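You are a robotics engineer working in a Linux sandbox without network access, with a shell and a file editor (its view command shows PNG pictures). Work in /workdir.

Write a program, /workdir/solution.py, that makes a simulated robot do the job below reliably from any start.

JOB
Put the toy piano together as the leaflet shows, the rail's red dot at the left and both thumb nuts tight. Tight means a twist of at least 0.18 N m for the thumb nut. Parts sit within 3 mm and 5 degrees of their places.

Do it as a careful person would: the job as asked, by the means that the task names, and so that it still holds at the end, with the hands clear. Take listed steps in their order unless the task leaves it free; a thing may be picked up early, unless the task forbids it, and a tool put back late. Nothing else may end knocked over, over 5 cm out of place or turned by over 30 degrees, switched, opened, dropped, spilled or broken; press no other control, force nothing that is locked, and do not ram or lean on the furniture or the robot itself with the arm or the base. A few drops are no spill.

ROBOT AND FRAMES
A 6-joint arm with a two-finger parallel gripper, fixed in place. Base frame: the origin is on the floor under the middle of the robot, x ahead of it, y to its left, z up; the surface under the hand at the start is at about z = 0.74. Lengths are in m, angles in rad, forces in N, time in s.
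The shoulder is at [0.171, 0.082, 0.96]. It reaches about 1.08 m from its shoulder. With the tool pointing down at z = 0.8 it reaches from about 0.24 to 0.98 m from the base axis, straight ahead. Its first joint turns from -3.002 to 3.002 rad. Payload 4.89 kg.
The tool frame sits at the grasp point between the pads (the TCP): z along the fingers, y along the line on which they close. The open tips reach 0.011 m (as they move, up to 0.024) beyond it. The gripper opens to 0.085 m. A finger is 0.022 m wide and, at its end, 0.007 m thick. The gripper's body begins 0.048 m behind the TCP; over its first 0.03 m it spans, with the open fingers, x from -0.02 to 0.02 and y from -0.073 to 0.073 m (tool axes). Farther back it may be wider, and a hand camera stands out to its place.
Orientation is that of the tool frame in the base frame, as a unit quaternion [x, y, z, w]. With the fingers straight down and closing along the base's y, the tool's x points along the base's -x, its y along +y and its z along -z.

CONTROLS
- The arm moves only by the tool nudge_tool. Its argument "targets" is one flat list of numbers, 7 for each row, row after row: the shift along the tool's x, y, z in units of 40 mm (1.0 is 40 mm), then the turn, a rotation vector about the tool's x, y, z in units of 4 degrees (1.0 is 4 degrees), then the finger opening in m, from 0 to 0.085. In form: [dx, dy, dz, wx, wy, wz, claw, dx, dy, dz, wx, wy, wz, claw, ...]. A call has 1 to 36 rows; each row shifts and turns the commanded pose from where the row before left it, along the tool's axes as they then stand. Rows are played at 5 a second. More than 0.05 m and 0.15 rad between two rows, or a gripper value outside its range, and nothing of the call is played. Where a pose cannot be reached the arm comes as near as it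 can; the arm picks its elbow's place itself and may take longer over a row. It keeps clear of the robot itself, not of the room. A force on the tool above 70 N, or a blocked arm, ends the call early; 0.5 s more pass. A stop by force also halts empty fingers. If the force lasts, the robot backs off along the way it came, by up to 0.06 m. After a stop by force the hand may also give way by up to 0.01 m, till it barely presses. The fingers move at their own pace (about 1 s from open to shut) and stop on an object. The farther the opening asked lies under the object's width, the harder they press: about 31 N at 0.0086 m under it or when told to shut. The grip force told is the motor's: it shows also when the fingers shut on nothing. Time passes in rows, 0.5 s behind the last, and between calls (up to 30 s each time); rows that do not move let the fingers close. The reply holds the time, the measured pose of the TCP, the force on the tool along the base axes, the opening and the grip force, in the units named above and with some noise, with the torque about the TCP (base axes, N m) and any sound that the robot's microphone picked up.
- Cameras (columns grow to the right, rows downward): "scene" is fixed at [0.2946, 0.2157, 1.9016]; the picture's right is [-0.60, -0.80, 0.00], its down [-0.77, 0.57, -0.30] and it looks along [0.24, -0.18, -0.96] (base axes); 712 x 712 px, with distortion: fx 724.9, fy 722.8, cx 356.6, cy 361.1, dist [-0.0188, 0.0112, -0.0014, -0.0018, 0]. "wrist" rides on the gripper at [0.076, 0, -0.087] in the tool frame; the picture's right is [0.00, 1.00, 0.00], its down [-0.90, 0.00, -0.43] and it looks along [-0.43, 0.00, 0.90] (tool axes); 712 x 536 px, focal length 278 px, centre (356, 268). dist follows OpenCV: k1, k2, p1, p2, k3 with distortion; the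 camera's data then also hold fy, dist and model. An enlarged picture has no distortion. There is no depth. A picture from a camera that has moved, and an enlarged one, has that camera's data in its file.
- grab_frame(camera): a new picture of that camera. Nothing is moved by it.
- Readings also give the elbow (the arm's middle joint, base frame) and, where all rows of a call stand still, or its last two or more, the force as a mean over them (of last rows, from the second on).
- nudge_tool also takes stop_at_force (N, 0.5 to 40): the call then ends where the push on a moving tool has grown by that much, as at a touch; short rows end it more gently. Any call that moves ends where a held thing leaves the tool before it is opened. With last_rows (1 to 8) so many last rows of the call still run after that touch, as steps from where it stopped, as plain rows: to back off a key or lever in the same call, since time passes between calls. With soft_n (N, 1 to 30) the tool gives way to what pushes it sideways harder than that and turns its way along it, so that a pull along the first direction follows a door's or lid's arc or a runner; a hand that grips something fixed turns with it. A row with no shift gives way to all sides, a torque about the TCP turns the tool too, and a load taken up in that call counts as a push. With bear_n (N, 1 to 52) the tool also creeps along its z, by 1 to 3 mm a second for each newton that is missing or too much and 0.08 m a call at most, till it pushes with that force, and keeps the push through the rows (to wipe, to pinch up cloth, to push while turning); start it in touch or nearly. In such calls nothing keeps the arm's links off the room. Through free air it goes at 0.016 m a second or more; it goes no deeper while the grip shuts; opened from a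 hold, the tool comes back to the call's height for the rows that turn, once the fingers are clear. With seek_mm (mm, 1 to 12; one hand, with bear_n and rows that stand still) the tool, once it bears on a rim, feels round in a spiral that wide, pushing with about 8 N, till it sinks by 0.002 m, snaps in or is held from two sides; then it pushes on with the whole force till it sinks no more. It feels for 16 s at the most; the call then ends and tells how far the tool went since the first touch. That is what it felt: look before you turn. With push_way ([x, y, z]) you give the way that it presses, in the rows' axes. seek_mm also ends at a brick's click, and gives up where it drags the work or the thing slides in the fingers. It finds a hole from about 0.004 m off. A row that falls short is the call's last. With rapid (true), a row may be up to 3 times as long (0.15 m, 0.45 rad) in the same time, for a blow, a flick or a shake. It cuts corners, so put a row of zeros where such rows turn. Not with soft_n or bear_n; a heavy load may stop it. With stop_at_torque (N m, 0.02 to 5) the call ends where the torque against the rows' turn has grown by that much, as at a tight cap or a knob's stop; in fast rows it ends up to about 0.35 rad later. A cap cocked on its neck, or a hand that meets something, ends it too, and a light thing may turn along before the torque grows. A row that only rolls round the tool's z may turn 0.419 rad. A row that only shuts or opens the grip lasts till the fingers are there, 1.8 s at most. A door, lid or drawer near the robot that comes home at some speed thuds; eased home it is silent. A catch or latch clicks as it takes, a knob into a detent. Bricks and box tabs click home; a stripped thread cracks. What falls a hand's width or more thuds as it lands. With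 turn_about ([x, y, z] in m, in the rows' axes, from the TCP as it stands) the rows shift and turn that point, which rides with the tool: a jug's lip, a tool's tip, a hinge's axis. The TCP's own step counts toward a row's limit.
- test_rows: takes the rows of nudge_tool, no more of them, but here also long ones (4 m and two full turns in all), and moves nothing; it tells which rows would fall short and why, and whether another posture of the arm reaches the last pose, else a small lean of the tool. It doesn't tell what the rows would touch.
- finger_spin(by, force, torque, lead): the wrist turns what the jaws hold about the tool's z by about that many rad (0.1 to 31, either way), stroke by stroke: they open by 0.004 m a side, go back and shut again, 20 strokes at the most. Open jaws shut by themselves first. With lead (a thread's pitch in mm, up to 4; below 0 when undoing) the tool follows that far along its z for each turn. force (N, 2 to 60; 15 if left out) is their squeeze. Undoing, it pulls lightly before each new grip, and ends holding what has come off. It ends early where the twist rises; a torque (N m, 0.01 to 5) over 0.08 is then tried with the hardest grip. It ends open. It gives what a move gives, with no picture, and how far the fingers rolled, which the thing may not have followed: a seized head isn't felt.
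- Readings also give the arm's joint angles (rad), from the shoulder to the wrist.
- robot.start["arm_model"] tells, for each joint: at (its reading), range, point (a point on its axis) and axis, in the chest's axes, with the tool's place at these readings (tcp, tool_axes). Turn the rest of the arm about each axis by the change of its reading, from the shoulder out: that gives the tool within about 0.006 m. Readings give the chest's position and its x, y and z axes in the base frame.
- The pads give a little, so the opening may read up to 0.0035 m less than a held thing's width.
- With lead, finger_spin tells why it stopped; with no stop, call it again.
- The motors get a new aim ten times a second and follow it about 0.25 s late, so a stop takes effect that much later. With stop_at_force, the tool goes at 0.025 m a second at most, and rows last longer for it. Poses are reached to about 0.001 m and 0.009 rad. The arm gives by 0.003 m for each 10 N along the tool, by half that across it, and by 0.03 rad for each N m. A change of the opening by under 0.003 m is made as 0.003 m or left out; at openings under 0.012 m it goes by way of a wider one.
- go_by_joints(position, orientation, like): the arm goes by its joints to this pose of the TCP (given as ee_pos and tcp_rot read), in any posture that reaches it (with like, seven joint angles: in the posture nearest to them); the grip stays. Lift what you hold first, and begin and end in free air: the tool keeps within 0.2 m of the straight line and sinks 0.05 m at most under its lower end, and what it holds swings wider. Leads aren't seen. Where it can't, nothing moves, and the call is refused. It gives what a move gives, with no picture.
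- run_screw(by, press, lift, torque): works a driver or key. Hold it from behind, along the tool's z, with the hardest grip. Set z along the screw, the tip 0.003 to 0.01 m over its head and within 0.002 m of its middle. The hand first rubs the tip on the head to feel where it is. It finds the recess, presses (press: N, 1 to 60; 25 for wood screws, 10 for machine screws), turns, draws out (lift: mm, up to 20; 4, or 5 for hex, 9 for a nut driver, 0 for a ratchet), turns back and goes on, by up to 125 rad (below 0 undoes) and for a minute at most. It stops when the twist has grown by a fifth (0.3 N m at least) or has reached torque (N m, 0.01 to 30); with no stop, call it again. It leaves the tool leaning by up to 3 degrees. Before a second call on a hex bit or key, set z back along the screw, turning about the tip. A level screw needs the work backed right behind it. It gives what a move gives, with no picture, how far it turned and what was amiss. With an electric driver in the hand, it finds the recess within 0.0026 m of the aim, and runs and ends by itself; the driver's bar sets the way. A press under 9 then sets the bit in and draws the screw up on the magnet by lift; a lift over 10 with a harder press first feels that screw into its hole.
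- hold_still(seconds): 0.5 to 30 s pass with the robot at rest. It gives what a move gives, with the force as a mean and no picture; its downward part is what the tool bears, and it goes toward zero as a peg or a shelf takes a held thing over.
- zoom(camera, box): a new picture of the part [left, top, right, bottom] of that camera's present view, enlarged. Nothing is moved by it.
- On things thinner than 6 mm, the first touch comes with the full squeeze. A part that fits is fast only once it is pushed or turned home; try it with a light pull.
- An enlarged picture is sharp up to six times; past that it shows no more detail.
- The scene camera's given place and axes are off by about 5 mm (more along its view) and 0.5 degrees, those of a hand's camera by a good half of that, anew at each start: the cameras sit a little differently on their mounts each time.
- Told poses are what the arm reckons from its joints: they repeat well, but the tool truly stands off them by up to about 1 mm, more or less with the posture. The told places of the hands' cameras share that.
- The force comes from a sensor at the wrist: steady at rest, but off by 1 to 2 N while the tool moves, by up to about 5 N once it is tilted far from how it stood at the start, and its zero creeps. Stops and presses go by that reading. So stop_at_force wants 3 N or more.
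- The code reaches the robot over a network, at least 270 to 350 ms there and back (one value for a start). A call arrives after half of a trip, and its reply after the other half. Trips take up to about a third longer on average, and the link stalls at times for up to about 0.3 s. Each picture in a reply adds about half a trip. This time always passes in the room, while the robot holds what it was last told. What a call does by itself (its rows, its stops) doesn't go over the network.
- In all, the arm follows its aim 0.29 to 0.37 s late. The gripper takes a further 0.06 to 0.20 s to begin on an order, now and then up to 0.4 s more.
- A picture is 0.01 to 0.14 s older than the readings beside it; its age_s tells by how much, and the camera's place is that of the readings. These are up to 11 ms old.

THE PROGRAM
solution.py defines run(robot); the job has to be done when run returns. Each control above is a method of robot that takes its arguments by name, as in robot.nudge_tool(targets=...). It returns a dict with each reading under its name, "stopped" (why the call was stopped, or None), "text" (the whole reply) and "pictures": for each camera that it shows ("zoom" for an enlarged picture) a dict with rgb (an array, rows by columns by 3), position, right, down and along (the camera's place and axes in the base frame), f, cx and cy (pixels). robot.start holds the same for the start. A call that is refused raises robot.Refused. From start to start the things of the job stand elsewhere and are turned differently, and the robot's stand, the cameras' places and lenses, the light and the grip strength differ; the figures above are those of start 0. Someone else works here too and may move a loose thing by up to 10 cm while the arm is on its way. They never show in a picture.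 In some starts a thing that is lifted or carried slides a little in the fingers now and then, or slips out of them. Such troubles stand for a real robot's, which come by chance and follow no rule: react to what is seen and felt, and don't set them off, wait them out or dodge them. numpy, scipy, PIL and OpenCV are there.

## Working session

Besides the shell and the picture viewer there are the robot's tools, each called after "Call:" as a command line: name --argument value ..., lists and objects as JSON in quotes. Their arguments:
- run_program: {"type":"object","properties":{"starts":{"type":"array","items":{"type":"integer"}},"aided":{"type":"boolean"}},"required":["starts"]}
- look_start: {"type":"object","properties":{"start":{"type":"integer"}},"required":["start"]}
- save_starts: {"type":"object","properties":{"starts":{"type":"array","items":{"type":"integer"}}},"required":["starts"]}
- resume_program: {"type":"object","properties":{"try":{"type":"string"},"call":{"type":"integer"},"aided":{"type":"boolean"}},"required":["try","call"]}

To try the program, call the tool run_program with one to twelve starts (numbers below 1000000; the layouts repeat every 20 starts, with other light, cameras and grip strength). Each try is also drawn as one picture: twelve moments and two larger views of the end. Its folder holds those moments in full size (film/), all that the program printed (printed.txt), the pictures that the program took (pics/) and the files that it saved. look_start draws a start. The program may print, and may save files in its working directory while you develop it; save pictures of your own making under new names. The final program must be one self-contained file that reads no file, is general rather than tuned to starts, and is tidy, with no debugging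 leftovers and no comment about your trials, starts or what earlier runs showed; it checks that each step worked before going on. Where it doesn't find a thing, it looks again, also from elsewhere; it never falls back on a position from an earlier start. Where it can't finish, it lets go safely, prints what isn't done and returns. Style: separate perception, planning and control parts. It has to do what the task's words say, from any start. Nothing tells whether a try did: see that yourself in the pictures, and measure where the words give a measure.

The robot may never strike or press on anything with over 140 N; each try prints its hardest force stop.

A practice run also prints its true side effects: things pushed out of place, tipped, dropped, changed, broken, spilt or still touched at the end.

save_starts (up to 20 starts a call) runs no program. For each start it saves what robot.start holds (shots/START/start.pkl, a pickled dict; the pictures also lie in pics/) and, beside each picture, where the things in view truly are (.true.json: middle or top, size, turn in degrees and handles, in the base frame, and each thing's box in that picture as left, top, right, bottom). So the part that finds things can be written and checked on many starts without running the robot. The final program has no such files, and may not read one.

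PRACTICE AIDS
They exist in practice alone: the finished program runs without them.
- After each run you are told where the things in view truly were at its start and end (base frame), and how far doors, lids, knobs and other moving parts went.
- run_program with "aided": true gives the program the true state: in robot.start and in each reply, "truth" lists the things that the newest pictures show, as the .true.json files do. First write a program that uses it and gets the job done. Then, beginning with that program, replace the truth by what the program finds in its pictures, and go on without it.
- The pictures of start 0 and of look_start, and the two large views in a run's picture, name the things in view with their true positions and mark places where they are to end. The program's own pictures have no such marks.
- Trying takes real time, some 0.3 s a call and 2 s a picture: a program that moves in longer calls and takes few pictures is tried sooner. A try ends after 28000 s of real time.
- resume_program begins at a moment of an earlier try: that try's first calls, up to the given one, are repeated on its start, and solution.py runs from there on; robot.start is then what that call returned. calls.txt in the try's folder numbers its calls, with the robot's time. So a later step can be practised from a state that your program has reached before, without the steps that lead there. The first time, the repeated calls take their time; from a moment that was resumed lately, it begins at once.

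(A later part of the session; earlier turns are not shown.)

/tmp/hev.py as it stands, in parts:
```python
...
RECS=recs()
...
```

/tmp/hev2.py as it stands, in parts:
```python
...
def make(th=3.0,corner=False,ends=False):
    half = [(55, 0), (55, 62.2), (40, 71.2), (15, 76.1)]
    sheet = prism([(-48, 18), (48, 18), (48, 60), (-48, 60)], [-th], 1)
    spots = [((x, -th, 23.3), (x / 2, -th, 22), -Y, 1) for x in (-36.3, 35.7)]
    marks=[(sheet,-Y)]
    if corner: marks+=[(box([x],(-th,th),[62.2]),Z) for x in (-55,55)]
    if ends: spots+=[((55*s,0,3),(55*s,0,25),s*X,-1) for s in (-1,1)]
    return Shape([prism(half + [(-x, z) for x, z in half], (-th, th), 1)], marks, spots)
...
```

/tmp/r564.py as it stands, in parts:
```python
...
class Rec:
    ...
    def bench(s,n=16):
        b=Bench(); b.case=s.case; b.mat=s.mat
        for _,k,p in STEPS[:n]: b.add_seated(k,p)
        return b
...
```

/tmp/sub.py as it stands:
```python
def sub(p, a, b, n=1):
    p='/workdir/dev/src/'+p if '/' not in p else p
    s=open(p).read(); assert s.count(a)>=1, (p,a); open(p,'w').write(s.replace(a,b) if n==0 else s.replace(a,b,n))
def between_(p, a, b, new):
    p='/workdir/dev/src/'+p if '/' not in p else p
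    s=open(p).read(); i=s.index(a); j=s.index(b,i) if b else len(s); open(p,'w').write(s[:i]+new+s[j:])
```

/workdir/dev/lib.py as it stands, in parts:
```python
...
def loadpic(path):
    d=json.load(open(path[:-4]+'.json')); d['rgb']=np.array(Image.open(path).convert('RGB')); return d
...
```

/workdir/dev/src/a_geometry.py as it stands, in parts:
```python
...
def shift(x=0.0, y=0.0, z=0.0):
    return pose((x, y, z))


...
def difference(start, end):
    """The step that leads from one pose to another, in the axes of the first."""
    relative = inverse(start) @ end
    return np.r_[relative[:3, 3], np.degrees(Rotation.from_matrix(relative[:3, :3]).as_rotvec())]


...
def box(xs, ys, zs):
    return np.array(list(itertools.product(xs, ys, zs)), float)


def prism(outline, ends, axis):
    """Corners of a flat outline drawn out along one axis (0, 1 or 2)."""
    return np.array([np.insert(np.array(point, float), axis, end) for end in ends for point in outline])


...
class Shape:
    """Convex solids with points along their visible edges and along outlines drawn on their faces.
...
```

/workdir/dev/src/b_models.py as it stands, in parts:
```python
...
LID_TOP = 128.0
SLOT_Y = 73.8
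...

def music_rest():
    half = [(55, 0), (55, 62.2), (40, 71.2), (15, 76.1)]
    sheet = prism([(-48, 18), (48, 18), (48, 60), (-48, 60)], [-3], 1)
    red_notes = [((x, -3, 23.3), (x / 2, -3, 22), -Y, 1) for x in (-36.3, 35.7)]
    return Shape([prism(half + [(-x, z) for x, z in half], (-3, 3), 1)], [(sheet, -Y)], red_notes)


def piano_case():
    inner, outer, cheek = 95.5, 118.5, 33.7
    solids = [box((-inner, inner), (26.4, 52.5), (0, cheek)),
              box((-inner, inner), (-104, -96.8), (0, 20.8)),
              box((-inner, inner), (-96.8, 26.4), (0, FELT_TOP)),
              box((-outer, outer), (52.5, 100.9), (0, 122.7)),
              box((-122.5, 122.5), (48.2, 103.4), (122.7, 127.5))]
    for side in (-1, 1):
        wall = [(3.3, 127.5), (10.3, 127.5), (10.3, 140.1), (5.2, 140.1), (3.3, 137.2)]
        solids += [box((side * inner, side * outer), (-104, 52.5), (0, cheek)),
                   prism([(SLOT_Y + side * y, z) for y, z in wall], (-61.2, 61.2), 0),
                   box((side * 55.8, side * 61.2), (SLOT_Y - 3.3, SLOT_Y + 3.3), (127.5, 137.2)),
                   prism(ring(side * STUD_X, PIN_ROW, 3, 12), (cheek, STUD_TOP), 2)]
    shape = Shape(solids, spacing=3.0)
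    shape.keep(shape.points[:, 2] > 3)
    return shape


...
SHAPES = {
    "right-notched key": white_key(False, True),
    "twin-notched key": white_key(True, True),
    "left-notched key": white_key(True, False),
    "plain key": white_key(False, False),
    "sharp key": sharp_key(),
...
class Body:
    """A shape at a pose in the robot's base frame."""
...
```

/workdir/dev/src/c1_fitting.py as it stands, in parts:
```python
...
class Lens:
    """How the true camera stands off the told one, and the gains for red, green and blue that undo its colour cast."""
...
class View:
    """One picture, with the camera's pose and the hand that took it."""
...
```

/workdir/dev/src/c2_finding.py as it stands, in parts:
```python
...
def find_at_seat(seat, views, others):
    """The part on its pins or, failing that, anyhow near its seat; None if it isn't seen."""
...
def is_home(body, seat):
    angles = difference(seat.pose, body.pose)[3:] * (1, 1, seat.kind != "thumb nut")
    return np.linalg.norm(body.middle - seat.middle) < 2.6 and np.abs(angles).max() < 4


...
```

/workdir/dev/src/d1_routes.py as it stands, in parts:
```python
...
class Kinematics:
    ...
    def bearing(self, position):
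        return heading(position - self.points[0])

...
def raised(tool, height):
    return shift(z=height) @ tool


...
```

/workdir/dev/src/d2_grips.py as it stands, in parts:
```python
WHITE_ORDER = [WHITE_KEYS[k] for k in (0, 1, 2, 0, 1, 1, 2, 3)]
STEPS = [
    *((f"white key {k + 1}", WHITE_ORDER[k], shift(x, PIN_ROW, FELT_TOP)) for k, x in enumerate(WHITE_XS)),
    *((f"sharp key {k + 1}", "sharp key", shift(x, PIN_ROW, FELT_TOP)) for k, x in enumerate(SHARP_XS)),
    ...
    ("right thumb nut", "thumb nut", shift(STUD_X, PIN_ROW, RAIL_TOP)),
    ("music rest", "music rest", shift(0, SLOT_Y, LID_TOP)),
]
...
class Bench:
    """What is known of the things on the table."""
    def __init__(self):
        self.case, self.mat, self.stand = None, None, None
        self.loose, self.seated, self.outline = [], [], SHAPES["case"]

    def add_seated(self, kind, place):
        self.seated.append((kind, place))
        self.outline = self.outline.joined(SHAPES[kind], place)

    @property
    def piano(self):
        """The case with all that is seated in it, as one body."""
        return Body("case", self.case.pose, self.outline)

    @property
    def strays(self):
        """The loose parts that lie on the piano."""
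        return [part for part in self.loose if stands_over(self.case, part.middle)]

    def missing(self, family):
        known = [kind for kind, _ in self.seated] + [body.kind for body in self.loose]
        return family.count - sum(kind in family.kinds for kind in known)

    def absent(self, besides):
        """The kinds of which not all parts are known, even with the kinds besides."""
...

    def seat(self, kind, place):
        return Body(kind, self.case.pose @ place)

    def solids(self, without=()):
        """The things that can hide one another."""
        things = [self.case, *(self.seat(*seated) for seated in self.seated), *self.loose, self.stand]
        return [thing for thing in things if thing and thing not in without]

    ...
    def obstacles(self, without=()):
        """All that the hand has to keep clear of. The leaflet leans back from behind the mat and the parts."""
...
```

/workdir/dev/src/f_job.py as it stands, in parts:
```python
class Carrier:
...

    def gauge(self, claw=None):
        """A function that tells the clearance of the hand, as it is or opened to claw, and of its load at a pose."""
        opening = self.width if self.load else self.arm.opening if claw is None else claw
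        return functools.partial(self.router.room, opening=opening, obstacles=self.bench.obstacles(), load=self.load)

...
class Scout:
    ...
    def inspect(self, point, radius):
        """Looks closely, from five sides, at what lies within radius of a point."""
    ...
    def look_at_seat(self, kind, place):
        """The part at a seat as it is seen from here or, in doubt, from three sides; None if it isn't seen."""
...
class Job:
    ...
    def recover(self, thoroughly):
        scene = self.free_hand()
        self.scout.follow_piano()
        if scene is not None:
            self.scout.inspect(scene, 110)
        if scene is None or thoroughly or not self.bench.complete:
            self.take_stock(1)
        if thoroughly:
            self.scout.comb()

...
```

```bash
cd /workdir/dev; cat /tmp/hev2.py; echo ------; cat /tmp/hev.py; echo -----; cat /tmp/r564.py; echo ----; cat /tmp/r564c.py; echo; cat /tmp/sub.py
```

```text
import sys; sys.path.insert(0,'/tmp')
from hev import *
import hev
def make(th=3.0,corner=False,ends=False):
    half = [(55, 0), (55, 62.2), (40, 71.2), (15, 76.1)]
    sheet = prism([(-48, 18), (48, 18), (48, 60), (-48, 60)], [-th], 1)
    spots = [((x, -th, 23.3), (x / 2, -th, 22), -Y, 1) for x in (-36.3, 35.7)]
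    marks=[(sheet,-Y)]
    if corner: marks+=[(box([x],(-th,th),[62.2]),Z) for x in (-55,55)]
    if ends: spots+=[((55*s,0,3),(55*s,0,25),s*X,-1) for s in (-1,1)]
    return Shape([prism(half + [(-x, z) for x, z in half], (-th, th), 1)], marks, spots)
def work2(a):
    s,kw=a; lib.SHAPES['music rest']=make(**kw)
    return work(s)
if __name__=='__main__':
    T=[s for s in S if s[3][2]>22 and not (s[0]=='043_start564' and s[1]==572)]
    for kw in eval(sys.argv[1]):
        with Pool(2) as p: R=p.map(work2,[(s,kw) for s in T],1)
        D=np.array([d for w,d in R]); print(kw,len(T),'median',np.median(D,axis=0),'mad',1.5*np.median(np.abs(D-np.median(D,axis=0)),axis=0),'worth',np.percentile([w for w,d in R],(5,50,95)))
        for s,(w,d) in zip(T,R):
            if abs(d[0]-np.median(D[:,0]))>1.6: print('   ',s[0],s[1],round(w,2),d)
------
import os; os.environ['OMP_NUM_THREADS']='1'; os.environ['OPENBLAS_NUM_THREADS']='1'
import sys; sys.path.insert(0,'/tmp')
from r564 import *
from multiprocessing import Pool
cv2.setNumThreads(1)
S=pickle.load(open('/tmp/hset.pkl','rb'))
def recs():
    if not os.path.exists('/tmp/hrec.pkl'):
        out={}
        for run in sorted({s[0] for s in S}):
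            r=Rec(run); out[run]=(r.case.pose,r.mat.pose,r.lens.offset,r.lens.gains,r.f)
        pickle.dump(out,open('/tmp/hrec.pkl','wb'))
    return pickle.load(open('/tmp/hrec.pkl','rb'))
RECS=recs()
def setup(s):
    run,c,k,e=s; C,M,o,g,f=RECS[run]; lens=Lens(); lens.offset,lens.gains=o,g
    b=Bench(); b.case=Body('case',C); b.mat=Body('mat',M)
    b.seated=[(k_,p) for _,k_,p in STEPS[:16]]
    v=View(loadpic(f[c]),6,lens)
    return b,v,Body('music rest',v.tool@inverse(fitting_grips('music rest')[k].tool)),v.tool@shift(z=tip_reach(6)-3)
def work(s):
    b,v,held,pads=setup(s)
    f=find_in_hand(held,v,[b.case],pads)
    return f.worth,difference(held.pose,f.pose)
if __name__=='__main__':
    with Pool(2) as p: R=p.map(work,S,1)
    for s,(w,d) in zip(S,R):
        if abs(d[0])>1.0 or abs(d[2])>1.3 or w<.6: print(s[0],s[1],s[2],'h%.0f'%s[3][2],round(w,2),d)
    D=np.array([d for w,d in R]); top=np.array([s[3][2]>22 for s in S])
    print('median',np.median(D[top],axis=0),'mad',1.5*np.median(np.abs(D[top]-np.median(D[top],axis=0)),axis=0),'worth',np.percentile([w for w,d in R],(5,50,95)))
-----
import sys; sys.path.insert(0,'/tmp')
from pp import *
from m508 import load
import lib
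lib.note=lambda *a:None
class Rec:
    def __init__(s,run):
        s.d=d=glob.glob('/workdir/runs/'+run+'*')[0]; z,fs=picmap(d); s.f={c:f for (c,t),f in zip(z,fs)}; s.calls=[c for c,t in z]
        p=f'/tmp/cal_{os.path.basename(d)}.pkl'
        if not os.path.exists(p):
            case,views=load(d); pickle.dump((case.pose,views[0].lens.offset),open(p,'wb'))
        s.lens=Lens(); C,s.lens.offset=pickle.load(open(p,'rb')); s.case=Body('case',C)
        vs=[s.view(c) for c in s.calls[5:17]]; balance(s.lens,vs,s.case); s.mat=find_mat(vs,s.case)
    def view(s,c,opening=85.1): return View(loadpic(s.f[c]),opening,s.lens)
    def bench(s,n=16):
        b=Bench(); b.case=s.case; b.mat=s.mat
        for _,k,p in STEPS[:n]: b.add_seated(k,p)
        return b
if __name__=='__main__':
    r=Rec('043_start564'); b=r.bench()
    vs=[r.view(c) for c in (541,543,545)]
    piano=search(b.piano,vs,[],(2,2,.3,.02,.02,1),pose(b.piano.middle),3); print('piano',piano.worth,difference(b.case.pose,piano.pose)); b.case=Body('case',piano.pose)
    seat=b.seat(*STEPS[16][1:])
    for cs in ((547,549,551),(594,596,598)):
        f=find_at_seat(seat,[r.view(c) for c in cs],b.solids()); print(cs,f and (f.worth,difference(seat.pose,f.pose)))
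    rest=Body('music rest',b.case.pose@shift(-240,50,0))
    vs=[r.view(c) for c in r.calls[5:17]]
    rest=find_parts(FAMILIES[4],1,Chart(b.case.pose,(-580,580),(-340,170),1.5),vs,b.mat,[b.case])[0]; print('in stand',rest.worth,difference(b.case.pose,rest.pose))
    v=r.view(513,24); s2=b.witness([v]).recheck(rest); print('recheck',s2.worth,difference(rest.pose,s2.pose))
    ims=[]
    g=fitting_grips('music rest')
    for c in (520,529,536,578,583):
        v=r.view(c,6)
        grip=min(g,key=lambda g:np.abs(difference(seat.pose@g.tool,v.tool)[3:]).max())
        held=Body('music rest',v.tool@inverse(grip.tool))
        found=find_in_hand(held,v,b.solids(),v.tool@shift(z=tip_reach(6)-3))
        frame=pose(found.middle,b.case.pose[:3,:3])
        p=search(b.piano,[v],[found],(1.2,1.2,.3,.02,.02,.3),frame,2)
        print(c,'nominal in seat',difference(seat.pose,held.pose),'found',round(found.worth,2),difference(seat.pose,found.pose),'case',difference(frame,p.pose@inverse(b.case.pose)@frame))
        ims.append(overlay(v,[found,p],[found,p],2.5)[150:1150,600:1150])
    sheet(ims[:3],3,'/tmp/o.png')
----
import sys; sys.path.insert(0,'/tmp')
from r564 import *
r=Rec('043_start564'); b=r.bench()
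vs=[r.view(c) for c in (601,603,605)]
piano=search(b.piano,vs,[],(2,2,.3,.02,.02,1),pose(b.piano.middle),3); b.case=Body('case',piano.pose)
seat=b.seat(*STEPS[16][1:]); b.stand=Body('stand',b.case.pose@shift(-239.5,50.4,0))
for cs,ins in (((547,549,551),(560,562,564,566,568)),((594,596,598),(607,609,611,613,615))):
    f=find_at_seat(seat,[r.view(c) for c in cs],b.solids()); print(cs,f.worth,difference(seat.pose,f.pose))
    views=[r.view(c) for c in ins]
    near=best_views(f.middle,views,b.solids(),3); w=b.witness(near)
    print(' worth as is',w.worth(f),merit(f,near,b.solids()),clearance(f,b.solids(),0),[views.index(v) for v in near])
    s=w.recheck(f); print(' recheck',s and (s.worth,difference(seat.pose,s.pose),doubtful(s),[o.kind for o in b.solids() if overlap(s,o)],clearance(s,b.solids(),0)))

def sub(p, a, b, n=1):
    p='/workdir/dev/src/'+p if '/' not in p else p
    s=open(p).read(); assert s.count(a)>=1, (p,a); open(p,'w').write(s.replace(a,b) if n==0 else s.replace(a,b,n))
def between_(p, a, b, new):
    p='/workdir/dev/src/'+p if '/' not in p else p
    s=open(p).read(); i=s.index(a); j=s.index(b,i) if b else len(s); open(p,'w').write(s[:i]+new+s[j:])
```

```bash
cd /workdir/dev; sed -n 220,409p src/d2_grips.py; cat /tmp/p4.py; cat /tmp/sset.py; cat lib.py
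```

```text
class Drag:
    """Where to set the shut fingertips on a part, and the level shift that slides it into the open."""

    def __init__(self, tool, way):
        self.tool, self.way = tool, way


class Planner:
    """Chooses grips and places that are within reach and leave the hand room."""

    STAND_OFF, GREATEST_DROP = 55.0, 13.5
    PATIENCE = 15.0  # seconds of computing for each way of taking a part

    def __init__(self, router, bench):
        self.router, self.bench = router, bench
        self.final_grips, self.misses = [], []

    def approach(self, body, grip, obstacles, roll=0, spare=2.0):
        """The widest way for the hand to come to the grip or leave it, leaning sideways by roll, or None."""
        tips = shift(z=tip_reach(grip.width) - 3)
        tool = body.pose @ grip.tool @ tips @ turn(X, roll) @ inverse(tips)
        way = [tool @ shift(z=-back) for back in (0, 10, 25, self.STAND_OFF)]
        if tool[2, 2] > -0.5 or self.router.room(tool, grip.width, obstacles, enough=spare) < min(spare, 0.6 * spare):
            return None
        if any(np.abs(difference(tool, miss)).max() < 3 for miss in self.misses):
            return None
        if not all(self.router.reaches(place, obstacles) for place in way[::3]):
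            return None
        for margin in (9, 6, 4):
            opening = min(FULL_OPENING, grip.width + 2 * margin)
            if all(self.router.room(place, opening, [body, *obstacles], enough=spare) >= spare for place in way):
                return Plan(body, grip, tool, opening)
        return None

    def can_seat(self, seat, grip):
        """Whether the hand can bring a part down over its seat in that grip, low enough, and open there."""
        bench, way = self.bench, INSERTIONS[seat.kind]
        obstacles = bench.obstacles(without=bench.strays + [part for part in bench.loose if part.kind == seat.kind])
        tool = seat.pose @ turn(X, way.lean) @ grip.tool
        lowest = max(self.GREATEST_DROP * ("key" in seat.kind), way.goal)
        ways = [(lowest, 5)] + [(lowest + height, 0) for height in range(0, 40, 6)]
        return (all(self.router.reaches(raised(tool, height), obstacles) for height in (0, 45))
                and all(self.router.room(raised(tool, height), grip.width + wider, obstacles, enough=1) > 0.7
                        for height, wider in ways))

    def straight_to(self, seat, part, obstacles, rolls):
        """A plan that takes the part to its seat in one grip, or None."""
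        for grip, roll in itertools.product(self.final_grips * (part.kind == seat.kind), rolls):
            bodies = [body for body in alike(part) if abs((body.pose @ grip.tool)[2, 1]) < 0.3]
            plan = first(self.approach(body, grip, obstacles, roll) for body in self.handiest(bodies, grip))
            if plan:
                return plan
        return None

    def handiest(self, bodies, grip):
        """The poses in the order of how plainly the camera sees the part, and how little the wrist has to turn."""
        def awkwardness(body):
            tool = body.pose @ grip.tool
            eye, outward = carry(tool @ shift(z=-self.STAND_OFF), CAMERA_MOUNT[:3, 3]), unit(tool[:3, 3] * (1, 1, 0))
            hidden = np.any([other.hides(eye, carry(body.pose, body.shape.points[::8]), 0)
                             for other in self.bench.solids() if other.kind != body.kind], axis=0).mean()
            return 8 * hidden + 4 * abs(tool[2, 1]) + tool[:3, 0] @ outward / 4

        return sorted(bodies, key=awkwardness)

    def by_way_of_table(self, seat, part, obstacles, rolls):
        """A plan that sets the part down in the open, upright or nearer to upright, or None."""
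        for up in stances(part.kind):
            deadline = time.process_time() + self.PATIENCE
            for body in sorted(alike(part), key=lambda body: abs(body.pose[2, 0]))[:6]:
                if up[2] == 0 and body.pose[2, :3] @ up > 0.7:
                    continue
                for grip, roll in itertools.product(turning_grips(body.kind, np.array([body.pose[2, :3], up])), rolls):
                    plan = time.process_time() < deadline and self.approach(body, grip, obstacles, roll)
                    if plan:
                        plan.spot = self.free_spot(seat, body, grip, up, obstacles)
                        if plan.spot:
                            return plan
        return None

    def free_spot(self, seat, body, grip, up, obstacles):
        """The part standing on the bare table before the mat, where that grip can leave it, or None."""
        mat = self.bench.mat
        level = pose(axes=Rotation.align_vectors([Z], [body.pose[:3, :3] @ up])[0].as_matrix() @ body.pose[:3, :3])
        places = carry(mat.pose, box(range(-330, 331, 55), (-190, -240), [-MAT_THICKNESS]))
        standing = [thing for thing in obstacles if thing.kind != "table"]
        middle, deadline = (body.middle + 2 * self.bench.case.middle) / 3, time.process_time() + self.PATIENCE
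        for place in sorted(places, key=lambda place: np.linalg.norm(place - middle)):
            for angle in (0, 45, -45, 90, -90, 135, -135, 180):
                spot = Body(body.kind, pose(place) @ turn(Z, angle) @ level @ pose(-body.shape.middle))
                spot.pose = raised(spot.pose, place[2] - spot.corners[:, 2].min())
                if (time.process_time() < deadline and clearance(spot, standing, 30) >= 30
                        and self.approach(Body(spot.kind, raised(spot.pose, 6 * grip.rough)), grip, obstacles)
                        and self.leads_on(seat, spot, obstacles)):
                    return spot
        return None

    def leads_on(self, seat, spot, obstacles):
        """Whether a part that stands at the spot could be taken on from there, to its seat or to be turned further."""
        up = spot.pose[2, :3]
        if seat is None or seat.kind != spot.kind or np.abs(up).max() < 0.97:
            return True
        if up[2] > 0.97:
            return self.straight_to(seat, spot, obstacles, [0]) is not None
        return self.by_way_of_table(seat, spot, obstacles, [0]) is not None

    def resting_place(self, body, grip):
        """Where a part that is held in that grip can be left, or None."""
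        if body.kind == "music rest" and self.bench.stand:
            return Body(body.kind, self.bench.stand.pose)
        up = max(np.vstack([np.eye(3), -np.eye(3)]), key=lambda axis: body.pose[2, :3] @ axis)
        return self.free_spot(None, body, grip, up, self.bench.obstacles())

    def roughly(self, seat, part, obstacles, spare):
        """A plan that only gets an awkwardly lying part out onto the bare table, or None."""
        deadline, up = time.process_time() + 3 * self.PATIENCE, part.pose[2, :3]
        if part.kind == "thumb nut":
            yaws, ups = heading(self.bench.case.pose[:3, 0]) + np.arange(0, 180, 30), [up]
        else:
            yaws = heading(long_axis(part)) + np.array([0, 90])
            ups = [unit(up * (np.arange(3) != (part.shape.high - part.shape.low).argmax()) + 1e-3), up]
        for grip in rough_grips(part, yaws):
            plan = time.process_time() < deadline and self.approach(part, grip, obstacles, spare=spare)
            if plan:
                plan.spot = first(self.free_spot(seat, part, grip, way, obstacles) for way in ups)
                if plan.spot:
                    return plan
        return None

    def dragging(self, part, obstacles, wanted):
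        """A drag that leaves the part at least the room wanted on all sides, and more than it has, or None."""
        standing = [thing for thing in obstacles if thing.kind not in ("table", "mat")]
        top, deepest = np.r_[part.middle[:2], part.corners[:, 2].max()], min(0, clearance(part, obstacles, 1)) - 1.2

        def room_after(way, things):
            return clearance(Body(part.kind, pose(way) @ part.pose), things, 25)

        ways = [length * turn(Z, angle)[:3, 0] for length in (20, 35, 55, 80) for angle in range(0, 360, 20)]
        wanted = max(wanted, room_after(0, standing) + 4)
        for way in sorted(ways, key=lambda way: np.linalg.norm(way) / 12 - room_after(way, standing)):
            path = np.linspace(0, way, 8)
            if room_after(way, standing) < wanted or min(room_after(at, obstacles) for at in path) < deepest:
                continue
            for lean, ahead, facing in itertools.product((0, 15, 30), (0, 4, 8), range(0, 360, 45)):
                tips = hanging(top + ahead * unit(way), heading(long_axis(part)) + facing, lean)
                tool = raised(tips, 11 * np.sin(np.radians(lean))) @ shift(z=-tip_reach(0))
                places = [pose(at) @ tool for at in path] + [raised(tool, height) for height in (15, 35)]
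                if (all(self.router.room(place, 0, obstacles, enough=2) >= 2 for place in places)
                        and all(self.router.reaches(place, obstacles) for place in places[7:])):
                    return Drag(tool, way)
        return None

    def ways_out(self, seat, part):
        """Ways to bring a part into the open, the plainest first: a part to move and its plan or drag, or None."""
        obstacles = self.bench.obstacles(without=[part])
        yield part, self.roughly(seat, part, obstacles, 2.0)
        yield part, self.dragging(part, obstacles, 16)
        for other in sorted(self.bench.loose, key=lambda other: gap(part, other, 45)):
            if other is not part and other.kind != "music rest" and gap(part, other, 45) < 45:
                around = self.bench.obstacles(without=[other])
                yield other, (self.by_way_of_table(None, other, around, [0, 9, -9])
                              or self.roughly(None, other, around, 2.0) or self.dragging(other, around, 16))
        yield part, self.roughly(seat, part, obstacles, 0.3) or self.dragging(part, obstacles, 0)
        for graze in (1, 2.5, 4):
            yield part, self.roughly(seat, part, obstacles, -graze)

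    def wanted_parts(self, seat):
        """What lies on the piano goes first. A key that isn't upright may be another than it seems."""
        loose = sorted(self.bench.loose,
                       key=lambda part: np.linalg.norm(part.middle - seat.middle) + 150 * doubtful(part))
        return (self.bench.strays or [part for part in loose if part.kind == seat.kind]
                or [part for part in loose if part.kind in family_of(seat.kind).kinds and part.pose[2, 2] < 0.7])

    def next_move(self, seat):
        """The loose part to move next for a seat and the plan or the drag for it, or None."""
        self.final_grips = [grip for grip in fitting_grips(seat.kind) if self.can_seat(seat, grip)]
        parts = [self.uppermost(part) for part in self.wanted_parts(seat)]
        for rolls, way, part in itertools.product(([0], [9, -9]), (self.straight_to, self.by_way_of_table), parts):
            plan = way(seat, part, self.bench.obstacles(without=[part]), rolls)
            if plan:
                return part, plan
        return first(move for part in parts for move in self.ways_out(seat, part) if move[1])

    def uppermost(self, part):
        """The part or, if others lie on it, the one on top."""
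        above = [other for other in self.bench.loose if other.middle[2] > part.middle[2]
                 and gap(Body(part.kind, raised(part.pose, 8)), other, 0) < -3]
        return self.uppermost(above[0]) if above else part
import sys; sys.path.insert(0,'/tmp')
from r564 import *
r=Rec('043_start519'); b=r.bench(10); _,kind,place=STEPS[10]; ims=[]
g=fitting_grips('sharp key')
for c in (330,341,428,514,675,870,873):
    v=r.view(c,10.8); seat=b.seat(kind,place)
    grip=[x for x in g if np.abs(difference(seat.pose@x.tool,v.tool)[[0,1,3,4,5]]).max()<7][1]
    held=Body(kind,v.tool@inverse(grip.tool)); pads=v.tool@shift(z=tip_reach(10.8)-3)
    found=find_in_hand(held,v,b.solids(),pads)
    frame=pose(found.middle,b.case.pose[:3,:3])
    p=search(b.piano,[v],[found],(1.2,1.2,.3,.02,.02,.3),frame,2)
    print(c,round(found.worth,2),'vs nominal',difference(held.pose,found.pose),'in seat',difference(p.pose@place,found.pose),'case',round(p.worth,2),difference(frame,p.pose@inverse(b.case.pose)@frame))
    im=overlay(v,[found],[p],2); u=(v.project(found.middle[None])[0]*2).astype(int)
    ims.append(im[:,max(0,u[0]-190):u[0]+190])
sheet(ims[:4],4,'/tmp/o.png'); sheet(ims[4:],4,'/tmp/o2.png')
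import os; os.environ['OMP_NUM_THREADS']='1'; os.environ['OPENBLAS_NUM_THREADS']='1'
import sys; sys.path.insert(0,'/tmp')
from hev import *
def scan(run):
    C,M,o,g,f=RECS[run]; out=[]; lens=Lens()
    tools={}
    for c in f:
        d=json.load(open(f[c][:-4]+'.json')); d['rgb']=None; tools[c]=View(d,6,lens).tool
    for k in range(14):
        _,kind,place=STEPS[k]; seat=C@place; cs=[]
        for c,t in tools.items():
            L=inverse(seat)@t
            if abs(L[0,3])<5 and -105<L[1,3]<10 and 20<L[2,3]<74 and L[2,2]<-.93: cs.append((c,L[:3,3].round(1),round(L[1,0])))
        out.append(cs)
    return out
if __name__=='__main__':
    R={run:scan(run) for run in RECS}; pickle.dump(R,open('/tmp/sset.pkl','wb'))
    for run,o in R.items(): print(run,[len(x) for x in o[8:13]],'lens',difference(np.eye(4),RECS[run][2]).round(1))
import glob,json,sys,time,pickle,os
from PIL import Image
exec(compile(''.join(open(f).read() for f in sorted(glob.glob('/workdir/dev/src/[a-f]*.py'))),'lib','exec'))
np.set_printoptions(suppress=True,precision=2,linewidth=170)
def loadpic(path):
    d=json.load(open(path[:-4]+'.json')); d['rgb']=np.array(Image.open(path).convert('RGB')); return d
def truth(k):
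    out={}
    for f in glob.glob(f'/workdir/shots/{k%20}/pics/*.true.json'):
        for t in json.load(open(f))['things']: out[tuple(t['centre'])]=t
    return list(out.values())
def true_case(k):
    t=[t for t in truth(k) if 'case' in t['name']][0]
    return Body('case',shift(t['centre'][0]*1000,t['centre'][1]*1000,t['foot_top_z'][0]*1000)@turn(Z,t['yaw']))
def overlay(view,bodies,others=(),scale=1,crop=None):
    im=cv2.resize(view.rgb,None,fx=scale,fy=scale,interpolation=cv2.INTER_CUBIC)
    for b in bodies:
        t=Trace(b,view,[o for o in others if o is not b],3.0)
        s=t.strength[:,15:18].max(1) if len(t.points) else []
        for u,q in zip(view.project(t.points),s):
            cv2.circle(im,tuple((((u+.5)*scale-.5)*16).astype(int)),14,(0,255,255) if q>.3 else (255,0,255),-1,cv2.LINE_AA,4)
    return im
def sheet(ims,cols,path):
    h=max(i.shape[0] for i in ims);w=max(i.shape[1] for i in ims)
    m=np.zeros((h*((len(ims)+cols-1)//cols),w*cols,3),np.uint8)
    for k,i in enumerate(ims):
        if i.ndim==2: i=np.dstack([i]*3)
        m[k//cols*h:k//cols*h+i.shape[0],k%cols*w:k%cols*w+i.shape[1]]=i
    Image.fromarray(m).save(path)
def survey_data(k):
    d=[d for d in sorted(glob.glob(f'/workdir/runs/*_start{k}')) if os.path.exists(d+'/cal.pkl') or os.path.exists(d+'/state_survey.pkl')][-1]; lens=Lens()
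    if os.path.exists(d+'/cal.pkl'): C,lens.offset,_=pickle.load(open(d+'/cal.pkl','rb'))
    else: s=pickle.load(open(d+'/state_survey.pkl','rb')); C,lens.offset=s['case'][1],s['lens']
    return Body('case',C),[View(loadpic(f),85.1,lens) for f in sorted(glob.glob(d+'/pics/*zoom.png'))[:17]]
def picpath(run,call):
    d=glob.glob(f'/workdir/runs/{run}*')[0] if not run.startswith('/') else run
    calls=sorted(int(os.path.basename(f)[5:-4]) for f in glob.glob(d+'/shot_*.pkl'))
    fs=sorted(glob.glob(d+'/pics/*.png'),key=lambda f:int(os.path.basename(f).split('_')[0])); fs=[f for f in fs if not os.path.basename(f).startswith('000')]
    return fs[len(fs)-len(calls)+calls.index(call)]
def state(run,name):
    d=glob.glob(f'/workdir/runs/{run}*')[0]
    s=pickle.load(open(f'{d}/state_{name}.pkl','rb')) if isinstance(name,str) else pickle.load(open(f'{d}/shot_{name}.pkl','rb'))
    def B(t):
        if t is None: return None
        b=Body(t[0],t[1]); b.worth=t[2]; return b
    b=Bench(); b.case=B(s['case']); b.mat=B(s['mat']); b.stand=B(s['stand']); b.loose=[B(x) for x in s['loose']]; [b.add_seated(*t) for t in s['seated']]
    b.lens=Lens(); b.lens.offset=s['lens']; b.lens.gains=s.get('gains',b.lens.gains); b.load=B(s['load']); b.width=s['width']; b.opening=s['width'] or s['arm']['opening']
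    b.kin=Kinematics.__new__(Kinematics); b.kin.__dict__.update(s['kin']); b.arm=s['arm']; return b
def shot(run,call):
    b=state(run,call); return b,View(loadpic(picpath(run,call)),b.opening,b.lens)
```

```bash
cd /workdir/dev; cat src/d1_routes.py | sed -n 60,201p; grep -n "obstacles()" src/*.py
```

```text
        over_tool = points[6] + 100 * unit(points[6] - self.forward(joints)[0][:3, 3])
        chain = [points[4] + 150 * unit(points[3] - points[4]), points[4], points[5], over_tool]
        return np.vstack([np.linspace(a, b, 4) for a, b in zip(chain, chain[1:])])


def gap(a, b, enough):
    """The distance between two bodies, negative where they overlap; at most enough."""
    least = enough
    for one, other in ((a, b), (b, a)):
        points = carry(inverse(other.pose) @ one.pose, one.shape.points)
        points = points[((points > other.shape.low - least) & (points < other.shape.high + least)).all(axis=1)]
        if len(points):
            least = min(least, other.shape.distance(points).min())
    return least


def clearance(body, obstacles, enough):
    least = enough
    for obstacle in obstacles:
        if np.linalg.norm(body.middle - obstacle.middle) < body.shape.radius + obstacle.shape.radius + enough:
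            least = min(least, gap(body, obstacle, enough))
    return least


def between(start, end, count):
    """Poses on the straight way from start, which is left out, to end."""
    twist = difference(start, end)[3:]
    return [pose(start[:3, 3] + t * (end[:3, 3] - start[:3, 3]), (start @ step(np.r_[0, 0, 0, t * twist]))[:3, :3])
            for t in np.arange(1, count + 1) / count]


def raised(tool, height):
    return shift(z=height) @ tool


def hanging(position, facing, lean=0.0):
    """The tool pointing down, its camera looking toward the heading facing; lean swings the fingers that way."""
    return pose(position) @ turn(Z, facing) @ turn(Y, 180 - lean)


class Router:
    """Finds the lowest way up, across and down that the joints allow and that keeps clear of things."""

    ROOM, SAG = 10.0, 8.0
    WRIST_RADIUS = 62.0
    WAYS = sorted(itertools.product((0, 15, 30, 45, 65, 90, 120, 160, 210, 270), (0, 60, -60, 130, -130)),
                  key=lambda way: way[0] + 0.8 * abs(way[1]))

    def __init__(self, kinematics):
        self.kinematics = kinematics

    def room(self, tool, opening, obstacles, load=None, enough=ROOM):
        """Clearance of the hand and of its load, a body posed in the tool's axes that may have slid down a little."""
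        least = clearance(hand_at(tool, opening), obstacles, enough)
        if load is not None:
            least = min(least, clearance(Body(load.kind, raised(tool @ load.pose, -self.SAG)), obstacles, enough))
        return least

    def wrist_clear(self, joints, obstacles):
        points = self.kinematics.wrist(joints)
        return all(obstacle.distance(points).min() > self.WRIST_RADIUS for obstacle in obstacles)

    def reaches(self, tool, obstacles):
        joints = self.kinematics.solve(tool)
        return joints is not None and self.wrist_clear(joints, obstacles)

    def across(self, start, end, roll, bulge):
        """Poses from start to end in an arc that bulges to one side, the wrist rolling evenly by about roll."""
        bearing = self.kinematics.bearing
        swing = wrapped(bearing(end[:3, 3]) - bearing(start[:3, 3]))
        unturned = pose(end[:3, 3], (turn(Z, roll - swing) @ end)[:3, :3])
        size, aside = difference(start, unturned), turn(Z, heading(end[:3, 3] - start[:3, 3]))[:3, 1]
        length = np.hypot(np.linalg.norm(size[:3]), np.pi * bulge)
        count = int(max(length / 15, np.linalg.norm(size[3:]) / 5, abs(swing - roll) / 5)) + 1
        poses = []
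        for k, tool in enumerate(between(start, unturned, count), 1):
            position = tool[:3, 3] + bulge * np.sin(np.pi * k / count) * aside
            yaw = wrapped(bearing(position) - bearing(start[:3, 3])) - roll * k / count
            poses.append(pose(position, (turn(Z, yaw) @ tool)[:3, :3]))
        return poses

    def route(self, start, joints, end, rooms, obstacles):
        """Legs (lists of poses) from start to end, or None. rooms tell the clearance on setting out and arriving."""
        goal = self.kinematics.solve(end)
        if goal is None:
            return None
        roll = np.degrees(goal[6] - joints[6])

        @functools.cache
        def lifts(rise):
            level = min(start[2, 3], end[2, 3]) + rise
            return self.lift(start, joints, level, rooms[0]), self.lift(end, goal, level, rooms[-1])

        for rise, bulge in self.WAYS:
            up, down = lifts(rise)
            if up and down:
                legs = [up, self.across(up[-1], down[-1], roll, bulge), between(down[-1], end, 8)]
                if (all(room(tool) >= self.ROOM for tool in legs[1][:-1] for room in rooms)
                        and self.followable(legs, joints, obstacles)):
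                    return legs
        return None

    def lift(self, tool, joints, level, room):
        """A leg up to the level, or None. At the edge of the reach or under an overhang it slants to the shoulder."""
        inward = unit((self.kinematics.points[0] - tool[:3, 3]) * (1, 1, 0))
        present = room(tool)
        least = min(4, present, 1.3 * present) - 0.5
        for slope in (0, 0.25, 0.5, 0.9):
            height = max(0, level - tool[2, 3])
            leg = between(tool, pose(height * (Z + slope * inward)) @ tool, int(height / 12) + 1)
            if self.kinematics.solve(leg[-1], joints) is not None and all(room(place) >= least for place in leg):
                return leg
        return None

    def followable(self, legs, joints, obstacles):
        for tool in itertools.chain(legs[0][-1:], legs[1][1::2], legs[2][-1:]):
            joints = self.kinematics.solve(tool, joints)
            if joints is None or not self.wrist_clear(joints, obstacles):
                return False
        return True


AIM_ROW = 165
CLEAR_VIEW = (136, 0, 576, 331)


def aimed(point, distance, facing, lean):
    """The tool pose from which the point shows in the middle of the picture's part that the fingers leave clear."""
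    tool = hanging((0, 0, 0), facing, lean)
    sight = (tool @ CAMERA_MOUNT)[:3, :3] @ unit(np.array([0, AIM_ROW - CAMERA_CENTRE[1], CAMERA_FOCAL]))
    return pose(point - distance * sight - carry(tool, CAMERA_MOUNT[:3, 3])) @ tool


def framing(tool, points):
    """The region to enlarge so that the points fill the picture."""
    local = carry(inverse(tool @ CAMERA_MOUNT), points)
    pixels = local[:, :2] / np.maximum(local[:, 2:], 1) * CAMERA_FOCAL + CAMERA_CENTRE
    whole = 2 * CAMERA_CENTRE
    low, high = np.clip([pixels.min(axis=0) - 18, pixels.max(axis=0) + 18], 0, whole)
    size = whole * max(*((high - low) / whole), 1 / 6)
    corner = np.clip((low + high - size) / 2, 0, whole - size)
    return np.r_[corner, corner + size]
src/d2_grips.py:333:        return self.free_spot(None, body, grip, up, self.bench.obstacles())
src/f_job.py:18:        return functools.partial(self.router.room, opening=opening, obstacles=self.bench.obstacles(), load=self.load)
src/f_job.py:24:        legs = self.router.route(arm.tool, arm.joints, target, rooms, self.bench.obstacles())
src/f_job.py:46:        outward, obstacles = self.router.kinematics.bearing(point), self.bench.obstacles()
src/f_job.py:184:        known = sure + [thing for thing in bench.obstacles() if thing.kind != "leaflet"]
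```

```bash
cd /workdir/dev; cat > /tmp/ed13.py <<'EOF'
import sys; sys.path.insert(0,'/tmp')
from sub import *
between_('b_models.py','def music_rest():','def piano_case','''def music_rest():
    half, front, back = [(55, 0), (55, 62.2), (40, 71.2), (15, 76.1)], -3.15, 3.15
    sheet = prism([(-48, 18), (48, 18), (48, 60), (-48, 60)], [front], 1)
    shoulders = [(box([x], (front, back), [62.2]), Z) for x in (-55, 55)]
    red_notes = [((x, front, 23.3), (x / 2, front, 22), -Y, 1) for x in (-36.3, 35.7)]
    return Shape([prism(half + [(-x, z) for x, z in half], (front, back), 1)], [(sheet, -Y), *shoulders], red_notes)


''')
sub('d2_grips.py','''    def seat(self, kind, place):
        return Body(kind, self.case.pose @ place)
''','''    @property
    def rest_astray(self):
        """Whether it is the music rest's turn and it isn't known where that is."""
        return len(self.seated) == len(STEPS) - 1 and not self.complete

    def seat(self, kind, place):
        return Body(kind, self.case.pose @ place)
''')
sub('d2_grips.py','''STEPS = [
''','''SLOT = shift(0, SLOT_Y, LID_TOP)
STEPS = [
''')
sub('d2_grips.py','''("music rest", "music rest", shift(0, SLOT_Y, LID_TOP)),''','''("music rest", "music rest", SLOT),''')
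sub('f_job.py','''    def gauge(self, claw=None):''','''    def obstacles(self):
        """All that is known, and the room over the slot if the music rest may be standing there."""
        maybe = self.bench.rest_astray and self.load is None
        return self.bench.obstacles() + ([self.bench.seat("music rest", raised(SLOT, 10))] if maybe else [])

    def gauge(self, claw=None):''')
sub('f_job.py','obstacles=self.bench.obstacles(), load=self.load)','obstacles=self.obstacles(), load=self.load)')
sub('f_job.py','target, rooms, self.bench.obstacles())','target, rooms, self.obstacles())')
sub('f_job.py','bearing(point), self.bench.obstacles()','bearing(point), self.obstacles()')
sub('f_job.py','''            self.scout.inspect(scene, 110)
        if scene is None or thoroughly''','''            self.scout.inspect(scene, 110)
        if self.bench.rest_astray:
            found = self.scout.look_at_seat("music rest", SLOT)
            self.bench.loose += [found] * bool(found and found.worth > 0.6)
        if scene is None or thoroughly''')
EOF
python3 /tmp/ed13.py; diff -r src ../backup/src_12; sed -n 1,60p src/a_geometry.py >/dev/null; cat > /tmp/e13.py <<'EOF'
import sys; sys.path.insert(0,'/tmp')
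from hev import *
def work3(run):
    C,M,o,g,f=RECS[run]; lens=Lens(); lens.offset,lens.gains=o,g
    b=Bench(); b.case=Body('case',C); b.mat=Body('mat',M)
    cs=sorted(f); vs=[View(loadpic(f[c]),85.1,lens) for c in cs[:5]]
    seat=b.seat('music rest',SLOT)
    out=[]
    for v in ([vs[0]],[vs[0],vs[1],vs[3]]):
        r=find_at_seat(seat,v,b.solids()); out.append(r and round(r.worth,2))
    # the last picture: the rest in its slot
    b.seated=[(k_,p) for _,k_,p in STEPS[:16]]
    v=View(loadpic(f[cs[-1]]),11,lens); r=find_at_seat(seat,[v],b.solids())
    return run,out,r and (round(r.worth,2),difference(seat.pose,r.pose),is_home(r,seat))
if __name__=='__main__':
    with Pool(2) as p:
        for x in p.imap(work3,sorted(RECS)): print(*x)
EOF
time python3 /tmp/e13.py
```

```text
diff -r src/b_models.py ../backup/src_12/b_models.py
63,67c63,66
<     half, front, back = [(55, 0), (55, 62.2), (40, 71.2), (15, 76.1)], -3.15, 3.15
<     sheet = prism([(-48, 18), (48, 18), (48, 60), (-48, 60)], [front], 1)
<     shoulders = [(box([x], (front, back), [62.2]), Z) for x in (-55, 55)]
<     red_notes = [((x, front, 23.3), (x / 2, front, 22), -Y, 1) for x in (-36.3, 35.7)]
<     return Shape([prism(half + [(-x, z) for x, z in half], (front, back), 1)], [(sheet, -Y), *shoulders], red_notes)
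---
>     half = [(55, 0), (55, 62.2), (40, 71.2), (15, 76.1)]
>     sheet = prism([(-48, 18), (48, 18), (48, 60), (-48, 60)], [-3], 1)
>     red_notes = [((x, -3, 23.3), (x / 2, -3, 22), -Y, 1) for x in (-36.3, 35.7)]
>     return Shape([prism(half + [(-x, z) for x, z in half], (-3, 3), 1)], [(sheet, -Y)], red_notes)
diff -r src/d2_grips.py ../backup/src_12/d2_grips.py
4d3
< SLOT = shift(0, SLOT_Y, LID_TOP)
11c10
<     ("music rest", "music rest", SLOT),
---
>     ("music rest", "music rest", shift(0, SLOT_Y, LID_TOP)),
76,80d74
< 
<     @property
<     def rest_astray(self):
<         """Whether it is the music rest's turn and it isn't known where that is."""
<         return len(self.seated) == len(STEPS) - 1 and not self.complete
diff -r src/f_job.py ../backup/src_12/f_job.py
15,19d14
<     def obstacles(self):
<         """All that is known, and the room over the slot if the music rest may be standing there."""
<         maybe = self.bench.rest_astray and self.load is None
<         return self.bench.obstacles() + ([self.bench.seat("music rest", raised(SLOT, 10))] if maybe else [])
< 
23c18
<         return functools.partial(self.router.room, opening=opening, obstacles=self.obstacles(), load=self.load)
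---
>         return functools.partial(self.router.room, opening=opening, obstacles=self.bench.obstacles(), load=self.load)
29c24
<         legs = self.router.route(arm.tool, arm.joints, target, rooms, self.obstacles())
---
>         legs = self.router.route(arm.tool, arm.joints, target, rooms, self.bench.obstacles())
51c46
<         outward, obstacles = self.router.kinematics.bearing(point), self.obstacles()
---
>         outward, obstacles = self.router.kinematics.bearing(point), self.bench.obstacles()
475,477d469
<         if self.bench.rest_astray:
<             found = self.scout.look_at_seat("music rest", SLOT)
<             self.bench.loose += [found] * bool(found and found.worth > 0.6)
039_start440 [None, None] (np.float64(0.8), array([-0.34, -0.84,  2.04,  0.19,  0.31,  0.13]), np.True_)
039_start441 [None, None] (np.float64(0.78), array([-0.14,  0.1 ,  2.23,  0.14,  0.42, -0.02]), np.True_)
039_start442 [np.float64(0.47), None] (np.float64(0.79), array([ 0.19, -0.83, -0.07,  0.2 , -0.51,  0.19]), np.True_)
039_start443 [np.float64(0.51), None] (np.float64(0.85), array([ 0.02, -0.55,  1.22,  0.32, -0.11, -0.  ]), np.True_)
039_start444 [None, None] (np.float64(0.86), array([ 0.31, -1.02,  0.19,  0.18,  0.31,  0.08]), np.True_)
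039_start445 [np.float64(0.53), None] (np.float64(0.82), array([ 0.39, -0.76,  0.49,  0.28, -0.88,  0.19]), np.True_)
039_start446 [None, None] (np.float64(0.85), array([ 0.04, -0.35,  0.84,  0.35, -0.03, -0.15]), np.True_)
039_start447 [None, None] (np.float64(0.8), array([ 0.28, -0.28,  1.21,  0.94, -0.37, -0.22]), np.True_)
039_start448 [None, None] (np.float64(0.78), array([ 0.02, -0.07,  0.8 , -0.22, -0.02, -0.02]), np.True_)
039_start449 [None, None] (np.float64(0.85), array([-0.04, -0.53,  1.43,  0.41, -0.03,  0.05]), np.True_)
039_start455 [None, None] (np.float64(0.81), array([-0.41, -0.82,  3.06,  0.19,  0.61, -0.06]), np.False_)
039_start456 [None, None] (np.float64(0.81), array([ 0.07,  0.12,  1.75,  0.28, -0.04,  0.01]), np.True_)
040_start450 [None, None] (np.float64(0.87), array([ 0.23, -0.77,  0.46,  0.27, -0.41,  0.03]), np.True_)
040_start451 [None, None] (np.float64(0.84), array([ 0.16, -0.93,  2.36, -0.02,  0.06,  0.25]), np.True_)
040_start452 [None, None] (np.float64(0.74), array([-0.44, -0.8 ,  1.5 ,  0.1 , -0.08, -0.1 ]), np.True_)
040_start453 [np.float64(0.47), None] (np.float64(0.76), array([-0.23, -0.7 ,  1.69,  0.27,  0.31,  0.03]), np.True_)
040_start454 [np.float64(0.46), None] (np.float64(0.85), array([ 0.81, -0.88, -0.09,  0.2 , -0.94, -0.02]), np.True_)
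040_start457 [None, None] (np.float64(0.85), array([-0.1 , -0.67,  0.83,  0.46, -0.18,  0.16]), np.True_)
040_start458 [np.float64(0.53), None] (np.float64(0.82), array([-0.32, -0.67,  0.49, -0.17,  0.3 ,  0.15]), np.True_)
040_start459 [np.float64(0.46), None] (np.float64(0.88), array([ 0.26,  0.04,  0.34,  0.05, -0.43,  0.02]), np.True_)
040_start460 [None, None] (np.float64(0.81), array([-0.03, -0.17,  1.76,  0.16,  0.08,  0.1 ]), np.True_)
040_start461 [None, None] (np.float64(0.82), array([ 0.39,  0.22, -0.42,  0.05, -0.8 , -0.23]), np.True_)
040_start462 [None, None] (np.float64(0.81), array([-0.33, -0.58,  2.73,  0.3 ,  0.59,  0.14]), np.False_)
040_start463 [np.float64(0.49), None] (np.float64(0.87), array([-0.01, -0.28,  1.28,  0.19,  0.03,  0.22]), np.True_)
042_start500 [None, None] (np.float64(0.85), array([ 0.17, -0.63,  0.57,  0.13, -0.33,  0.06]), np.True_)
042_start501 [None, None] (np.float64(0.77), array([ 0.18,  0.12,  1.15,  0.22, -0.25, -0.02]), np.True_)
042_start502 [None, None] (np.float64(0.84), array([-0.54, -0.89, -0.05,  0.04,  0.56,  0.13]), np.True_)
042_start503 [None, None] (np.float64(0.84), array([ 0.05, -0.28,  1.24,  0.38, -0.2 , -0.03]), np.True_)
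042_start504 [None, None] (np.float64(0.82), array([ 0.19, -1.14,  0.79,  0.38, -0.56,  0.19]), np.True_)
042_start505 [np.float64(0.54), None] (np.float64(0.78), array([ 1.03, -0.23,  2.43,  1.03, -1.8 ,  0.17]), np.True_)
042_start506 [None, None] (np.float64(0.76), array([-0.22, -0.26,  1.02,  0.29,  0.17,  0.06]), np.True_)
042_start507 [np.float64(0.46), None] (np.float64(0.85), array([ 0.53, -0.67,  0.18,  0.43, -0.64,  0.06]), np.True_)
042_start509 [np.float64(0.45), None] (np.float64(0.86), array([ 0.  , -0.08,  1.04, -0.24,  0.03, -0.02]), np.True_)
042_start510 [None, None] (np.float64(0.79), array([ 0.18,  0.07,  0.95,  0.17, -0.26, -0.01]), np.True_)
042_start511 [None, None] (np.float64(0.84), array([ 0.19, -0.75,  1.35,  0.3 , -0.37, -0.09]), np.True_)
043_start508 [None, None] (np.float64(0.82), array([ 0.35,  0.22,  0.36,  0.3 , -0.56, -0.03]), np.True_)
043_start512 [np.float64(0.45), None] (np.float64(0.76), array([-0.19, -0.4 ,  1.51,  0.18,  0.25,  0.14]), np.True_)
043_start513 [None, None] (np.float64(0.79), array([ 0.28, -0.05,  0.43,  1.2 , -0.64, -0.13]), np.True_)
043_start514 [np.float64(0.45), None] (np.float64(0.77), array([ 0.17, -0.06,  1.3 , -0.15, -0.24,  0.01]), np.True_)
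043_start515 [None, None] (np.float64(0.81), array([ 0.2 , -0.47, -0.44,  0.33, -0.58,  0.17]), np.True_)
043_start516 [None, None] (np.float64(0.82), array([ 0.29,  0.33,  0.52,  0.59, -0.44,  0.  ]), np.True_)
043_start517 [None, None] (np.float64(0.69), array([ 0.6 ,  0.92,  3.33,  2.43, -1.09, -0.09]), np.False_)
043_start518 [np.float64(0.53), None] (np.float64(0.81), array([ 0.12,  0.28,  1.45,  0.57, -0.12,  0.01]), np.True_)
043_start519 [None, None] (np.float64(0.77), array([-0.33, -1.4 , -0.26,  0.34,  0.91,  0.23]), np.True_)
043_start528 [None, None] (np.float64(0.86), array([ 0.03, -0.55,  0.5 ,  0.19, -0.26, -0.14]), np.True_)
043_start543 [np.float64(0.52), None] (np.float64(0.83), array([ 0.21, -0.64,  0.56,  0.17, -0.41,  0.04]), np.True_)
043_start564 [None, None] None
real	4m23.868s
user	8m3.300s
sys	0m21.138s
```

```bash
cd /workdir/dev; cat > /tmp/e14.py <<'EOF'
import sys; sys.path.insert(0,'/tmp')
from hev2 import *
def work3(run):
    C,M,o,g,f=RECS[run]; lens=Lens(); lens.offset,lens.gains=o,g
    b=Bench(); b.case=Body('case',C); b.mat=Body('mat',M)
    cs=sorted(f); out=[]
    b.seated=[(k_,p) for _,k_,p in STEPS[:16]]
    v=View(loadpic(f[cs[-1]]),11,lens)
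    for kw in ({},dict(th=3.15,corner=True)):
        lib.SHAPES['music rest']=make(**kw); seat=b.seat('music rest',SLOT)
        r=find_at_seat(seat,[v],b.solids()); out.append(np.r_[r.worth,difference(seat.pose,r.pose)] if r else np.full(7,np.nan))
    return out
if __name__=='__main__':
    with Pool(2) as p: R=np.array(p.map(work3,sorted(RECS)))
    print(np.nanmedian(R,axis=0)); print(np.nanstd(R,axis=0))
EOF
time python3 /tmp/e14.py; python3 /tmp/p4.py
```

```text
[[ 0.81 -0.06 -0.33  1.64  0.34 -0.13  0.02]
 [ 0.82  0.14 -0.5   0.99  0.24 -0.19  0.03]]
[[0.05 0.48 0.51 1.19 0.54 0.69 0.14]
 [0.04 0.31 0.46 0.88 0.42 0.49 0.12]]
330 0.55 vs nominal [ 0.4   2.03  1.32  1.2  -0.44 -0.42] in seat [ 1.47  0.29 27.27  1.03 -0.58 -0.78] case 0.64 [ 0.08 -0.79  1.16 -0.01 -0.   -0.01]
341 0.57 vs nominal [-0.31  1.31  1.62  0.14 -0.05  0.16] in seat [-0.09  0.15 16.69 -1.32  0.08  0.41] case 0.68 [-0.19 -1.25  1.18  0.    0.    0.02]
428 0.69 vs nominal [-0.12  4.79  7.35  6.94  0.14 -0.02] in seat [-0.38  1.59 18.33  3.75  0.15 -0.25] case 0.67 [ 0.15 -1.25  1.25  0.    0.    0.  ]
514 0.66 vs nominal [-0.1   1.73  7.97  9.46  0.32 -0.11] in seat [ 0.15  2.47 32.66  9.54  0.04  0.07] case 0.66 [ 0.19 -1.01  1.09  0.    0.    0.02]
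675 0.57 vs nominal [-0.21  0.78  2.19 -0.16  0.13  0.07] in seat [-0.26  1.79 25.55 -0.18  0.49  0.13] case 0.67 [ 0.16 -0.98  1.06  0.    0.    0.02]
870 0.55 vs nominal [-0.25  1.73  0.93  0.42  0.18  0.05] in seat [ 0.09  1.58 25.5   0.37  0.    0.17] case 0.65 [-0.   -1.03  1.17  0.    0.    0.03]
873 0.61 vs nominal [-0.13  3.94  3.96  3.03 -0.03  0.06] in seat [ 0.43  4.25  8.7   2.26 -0.28  0.14] case 0.7 [-0.03 -1.33  1.34  0.    0.    0.02]
real	0m35.426s
user	1m5.029s
sys	0m2.730s
```

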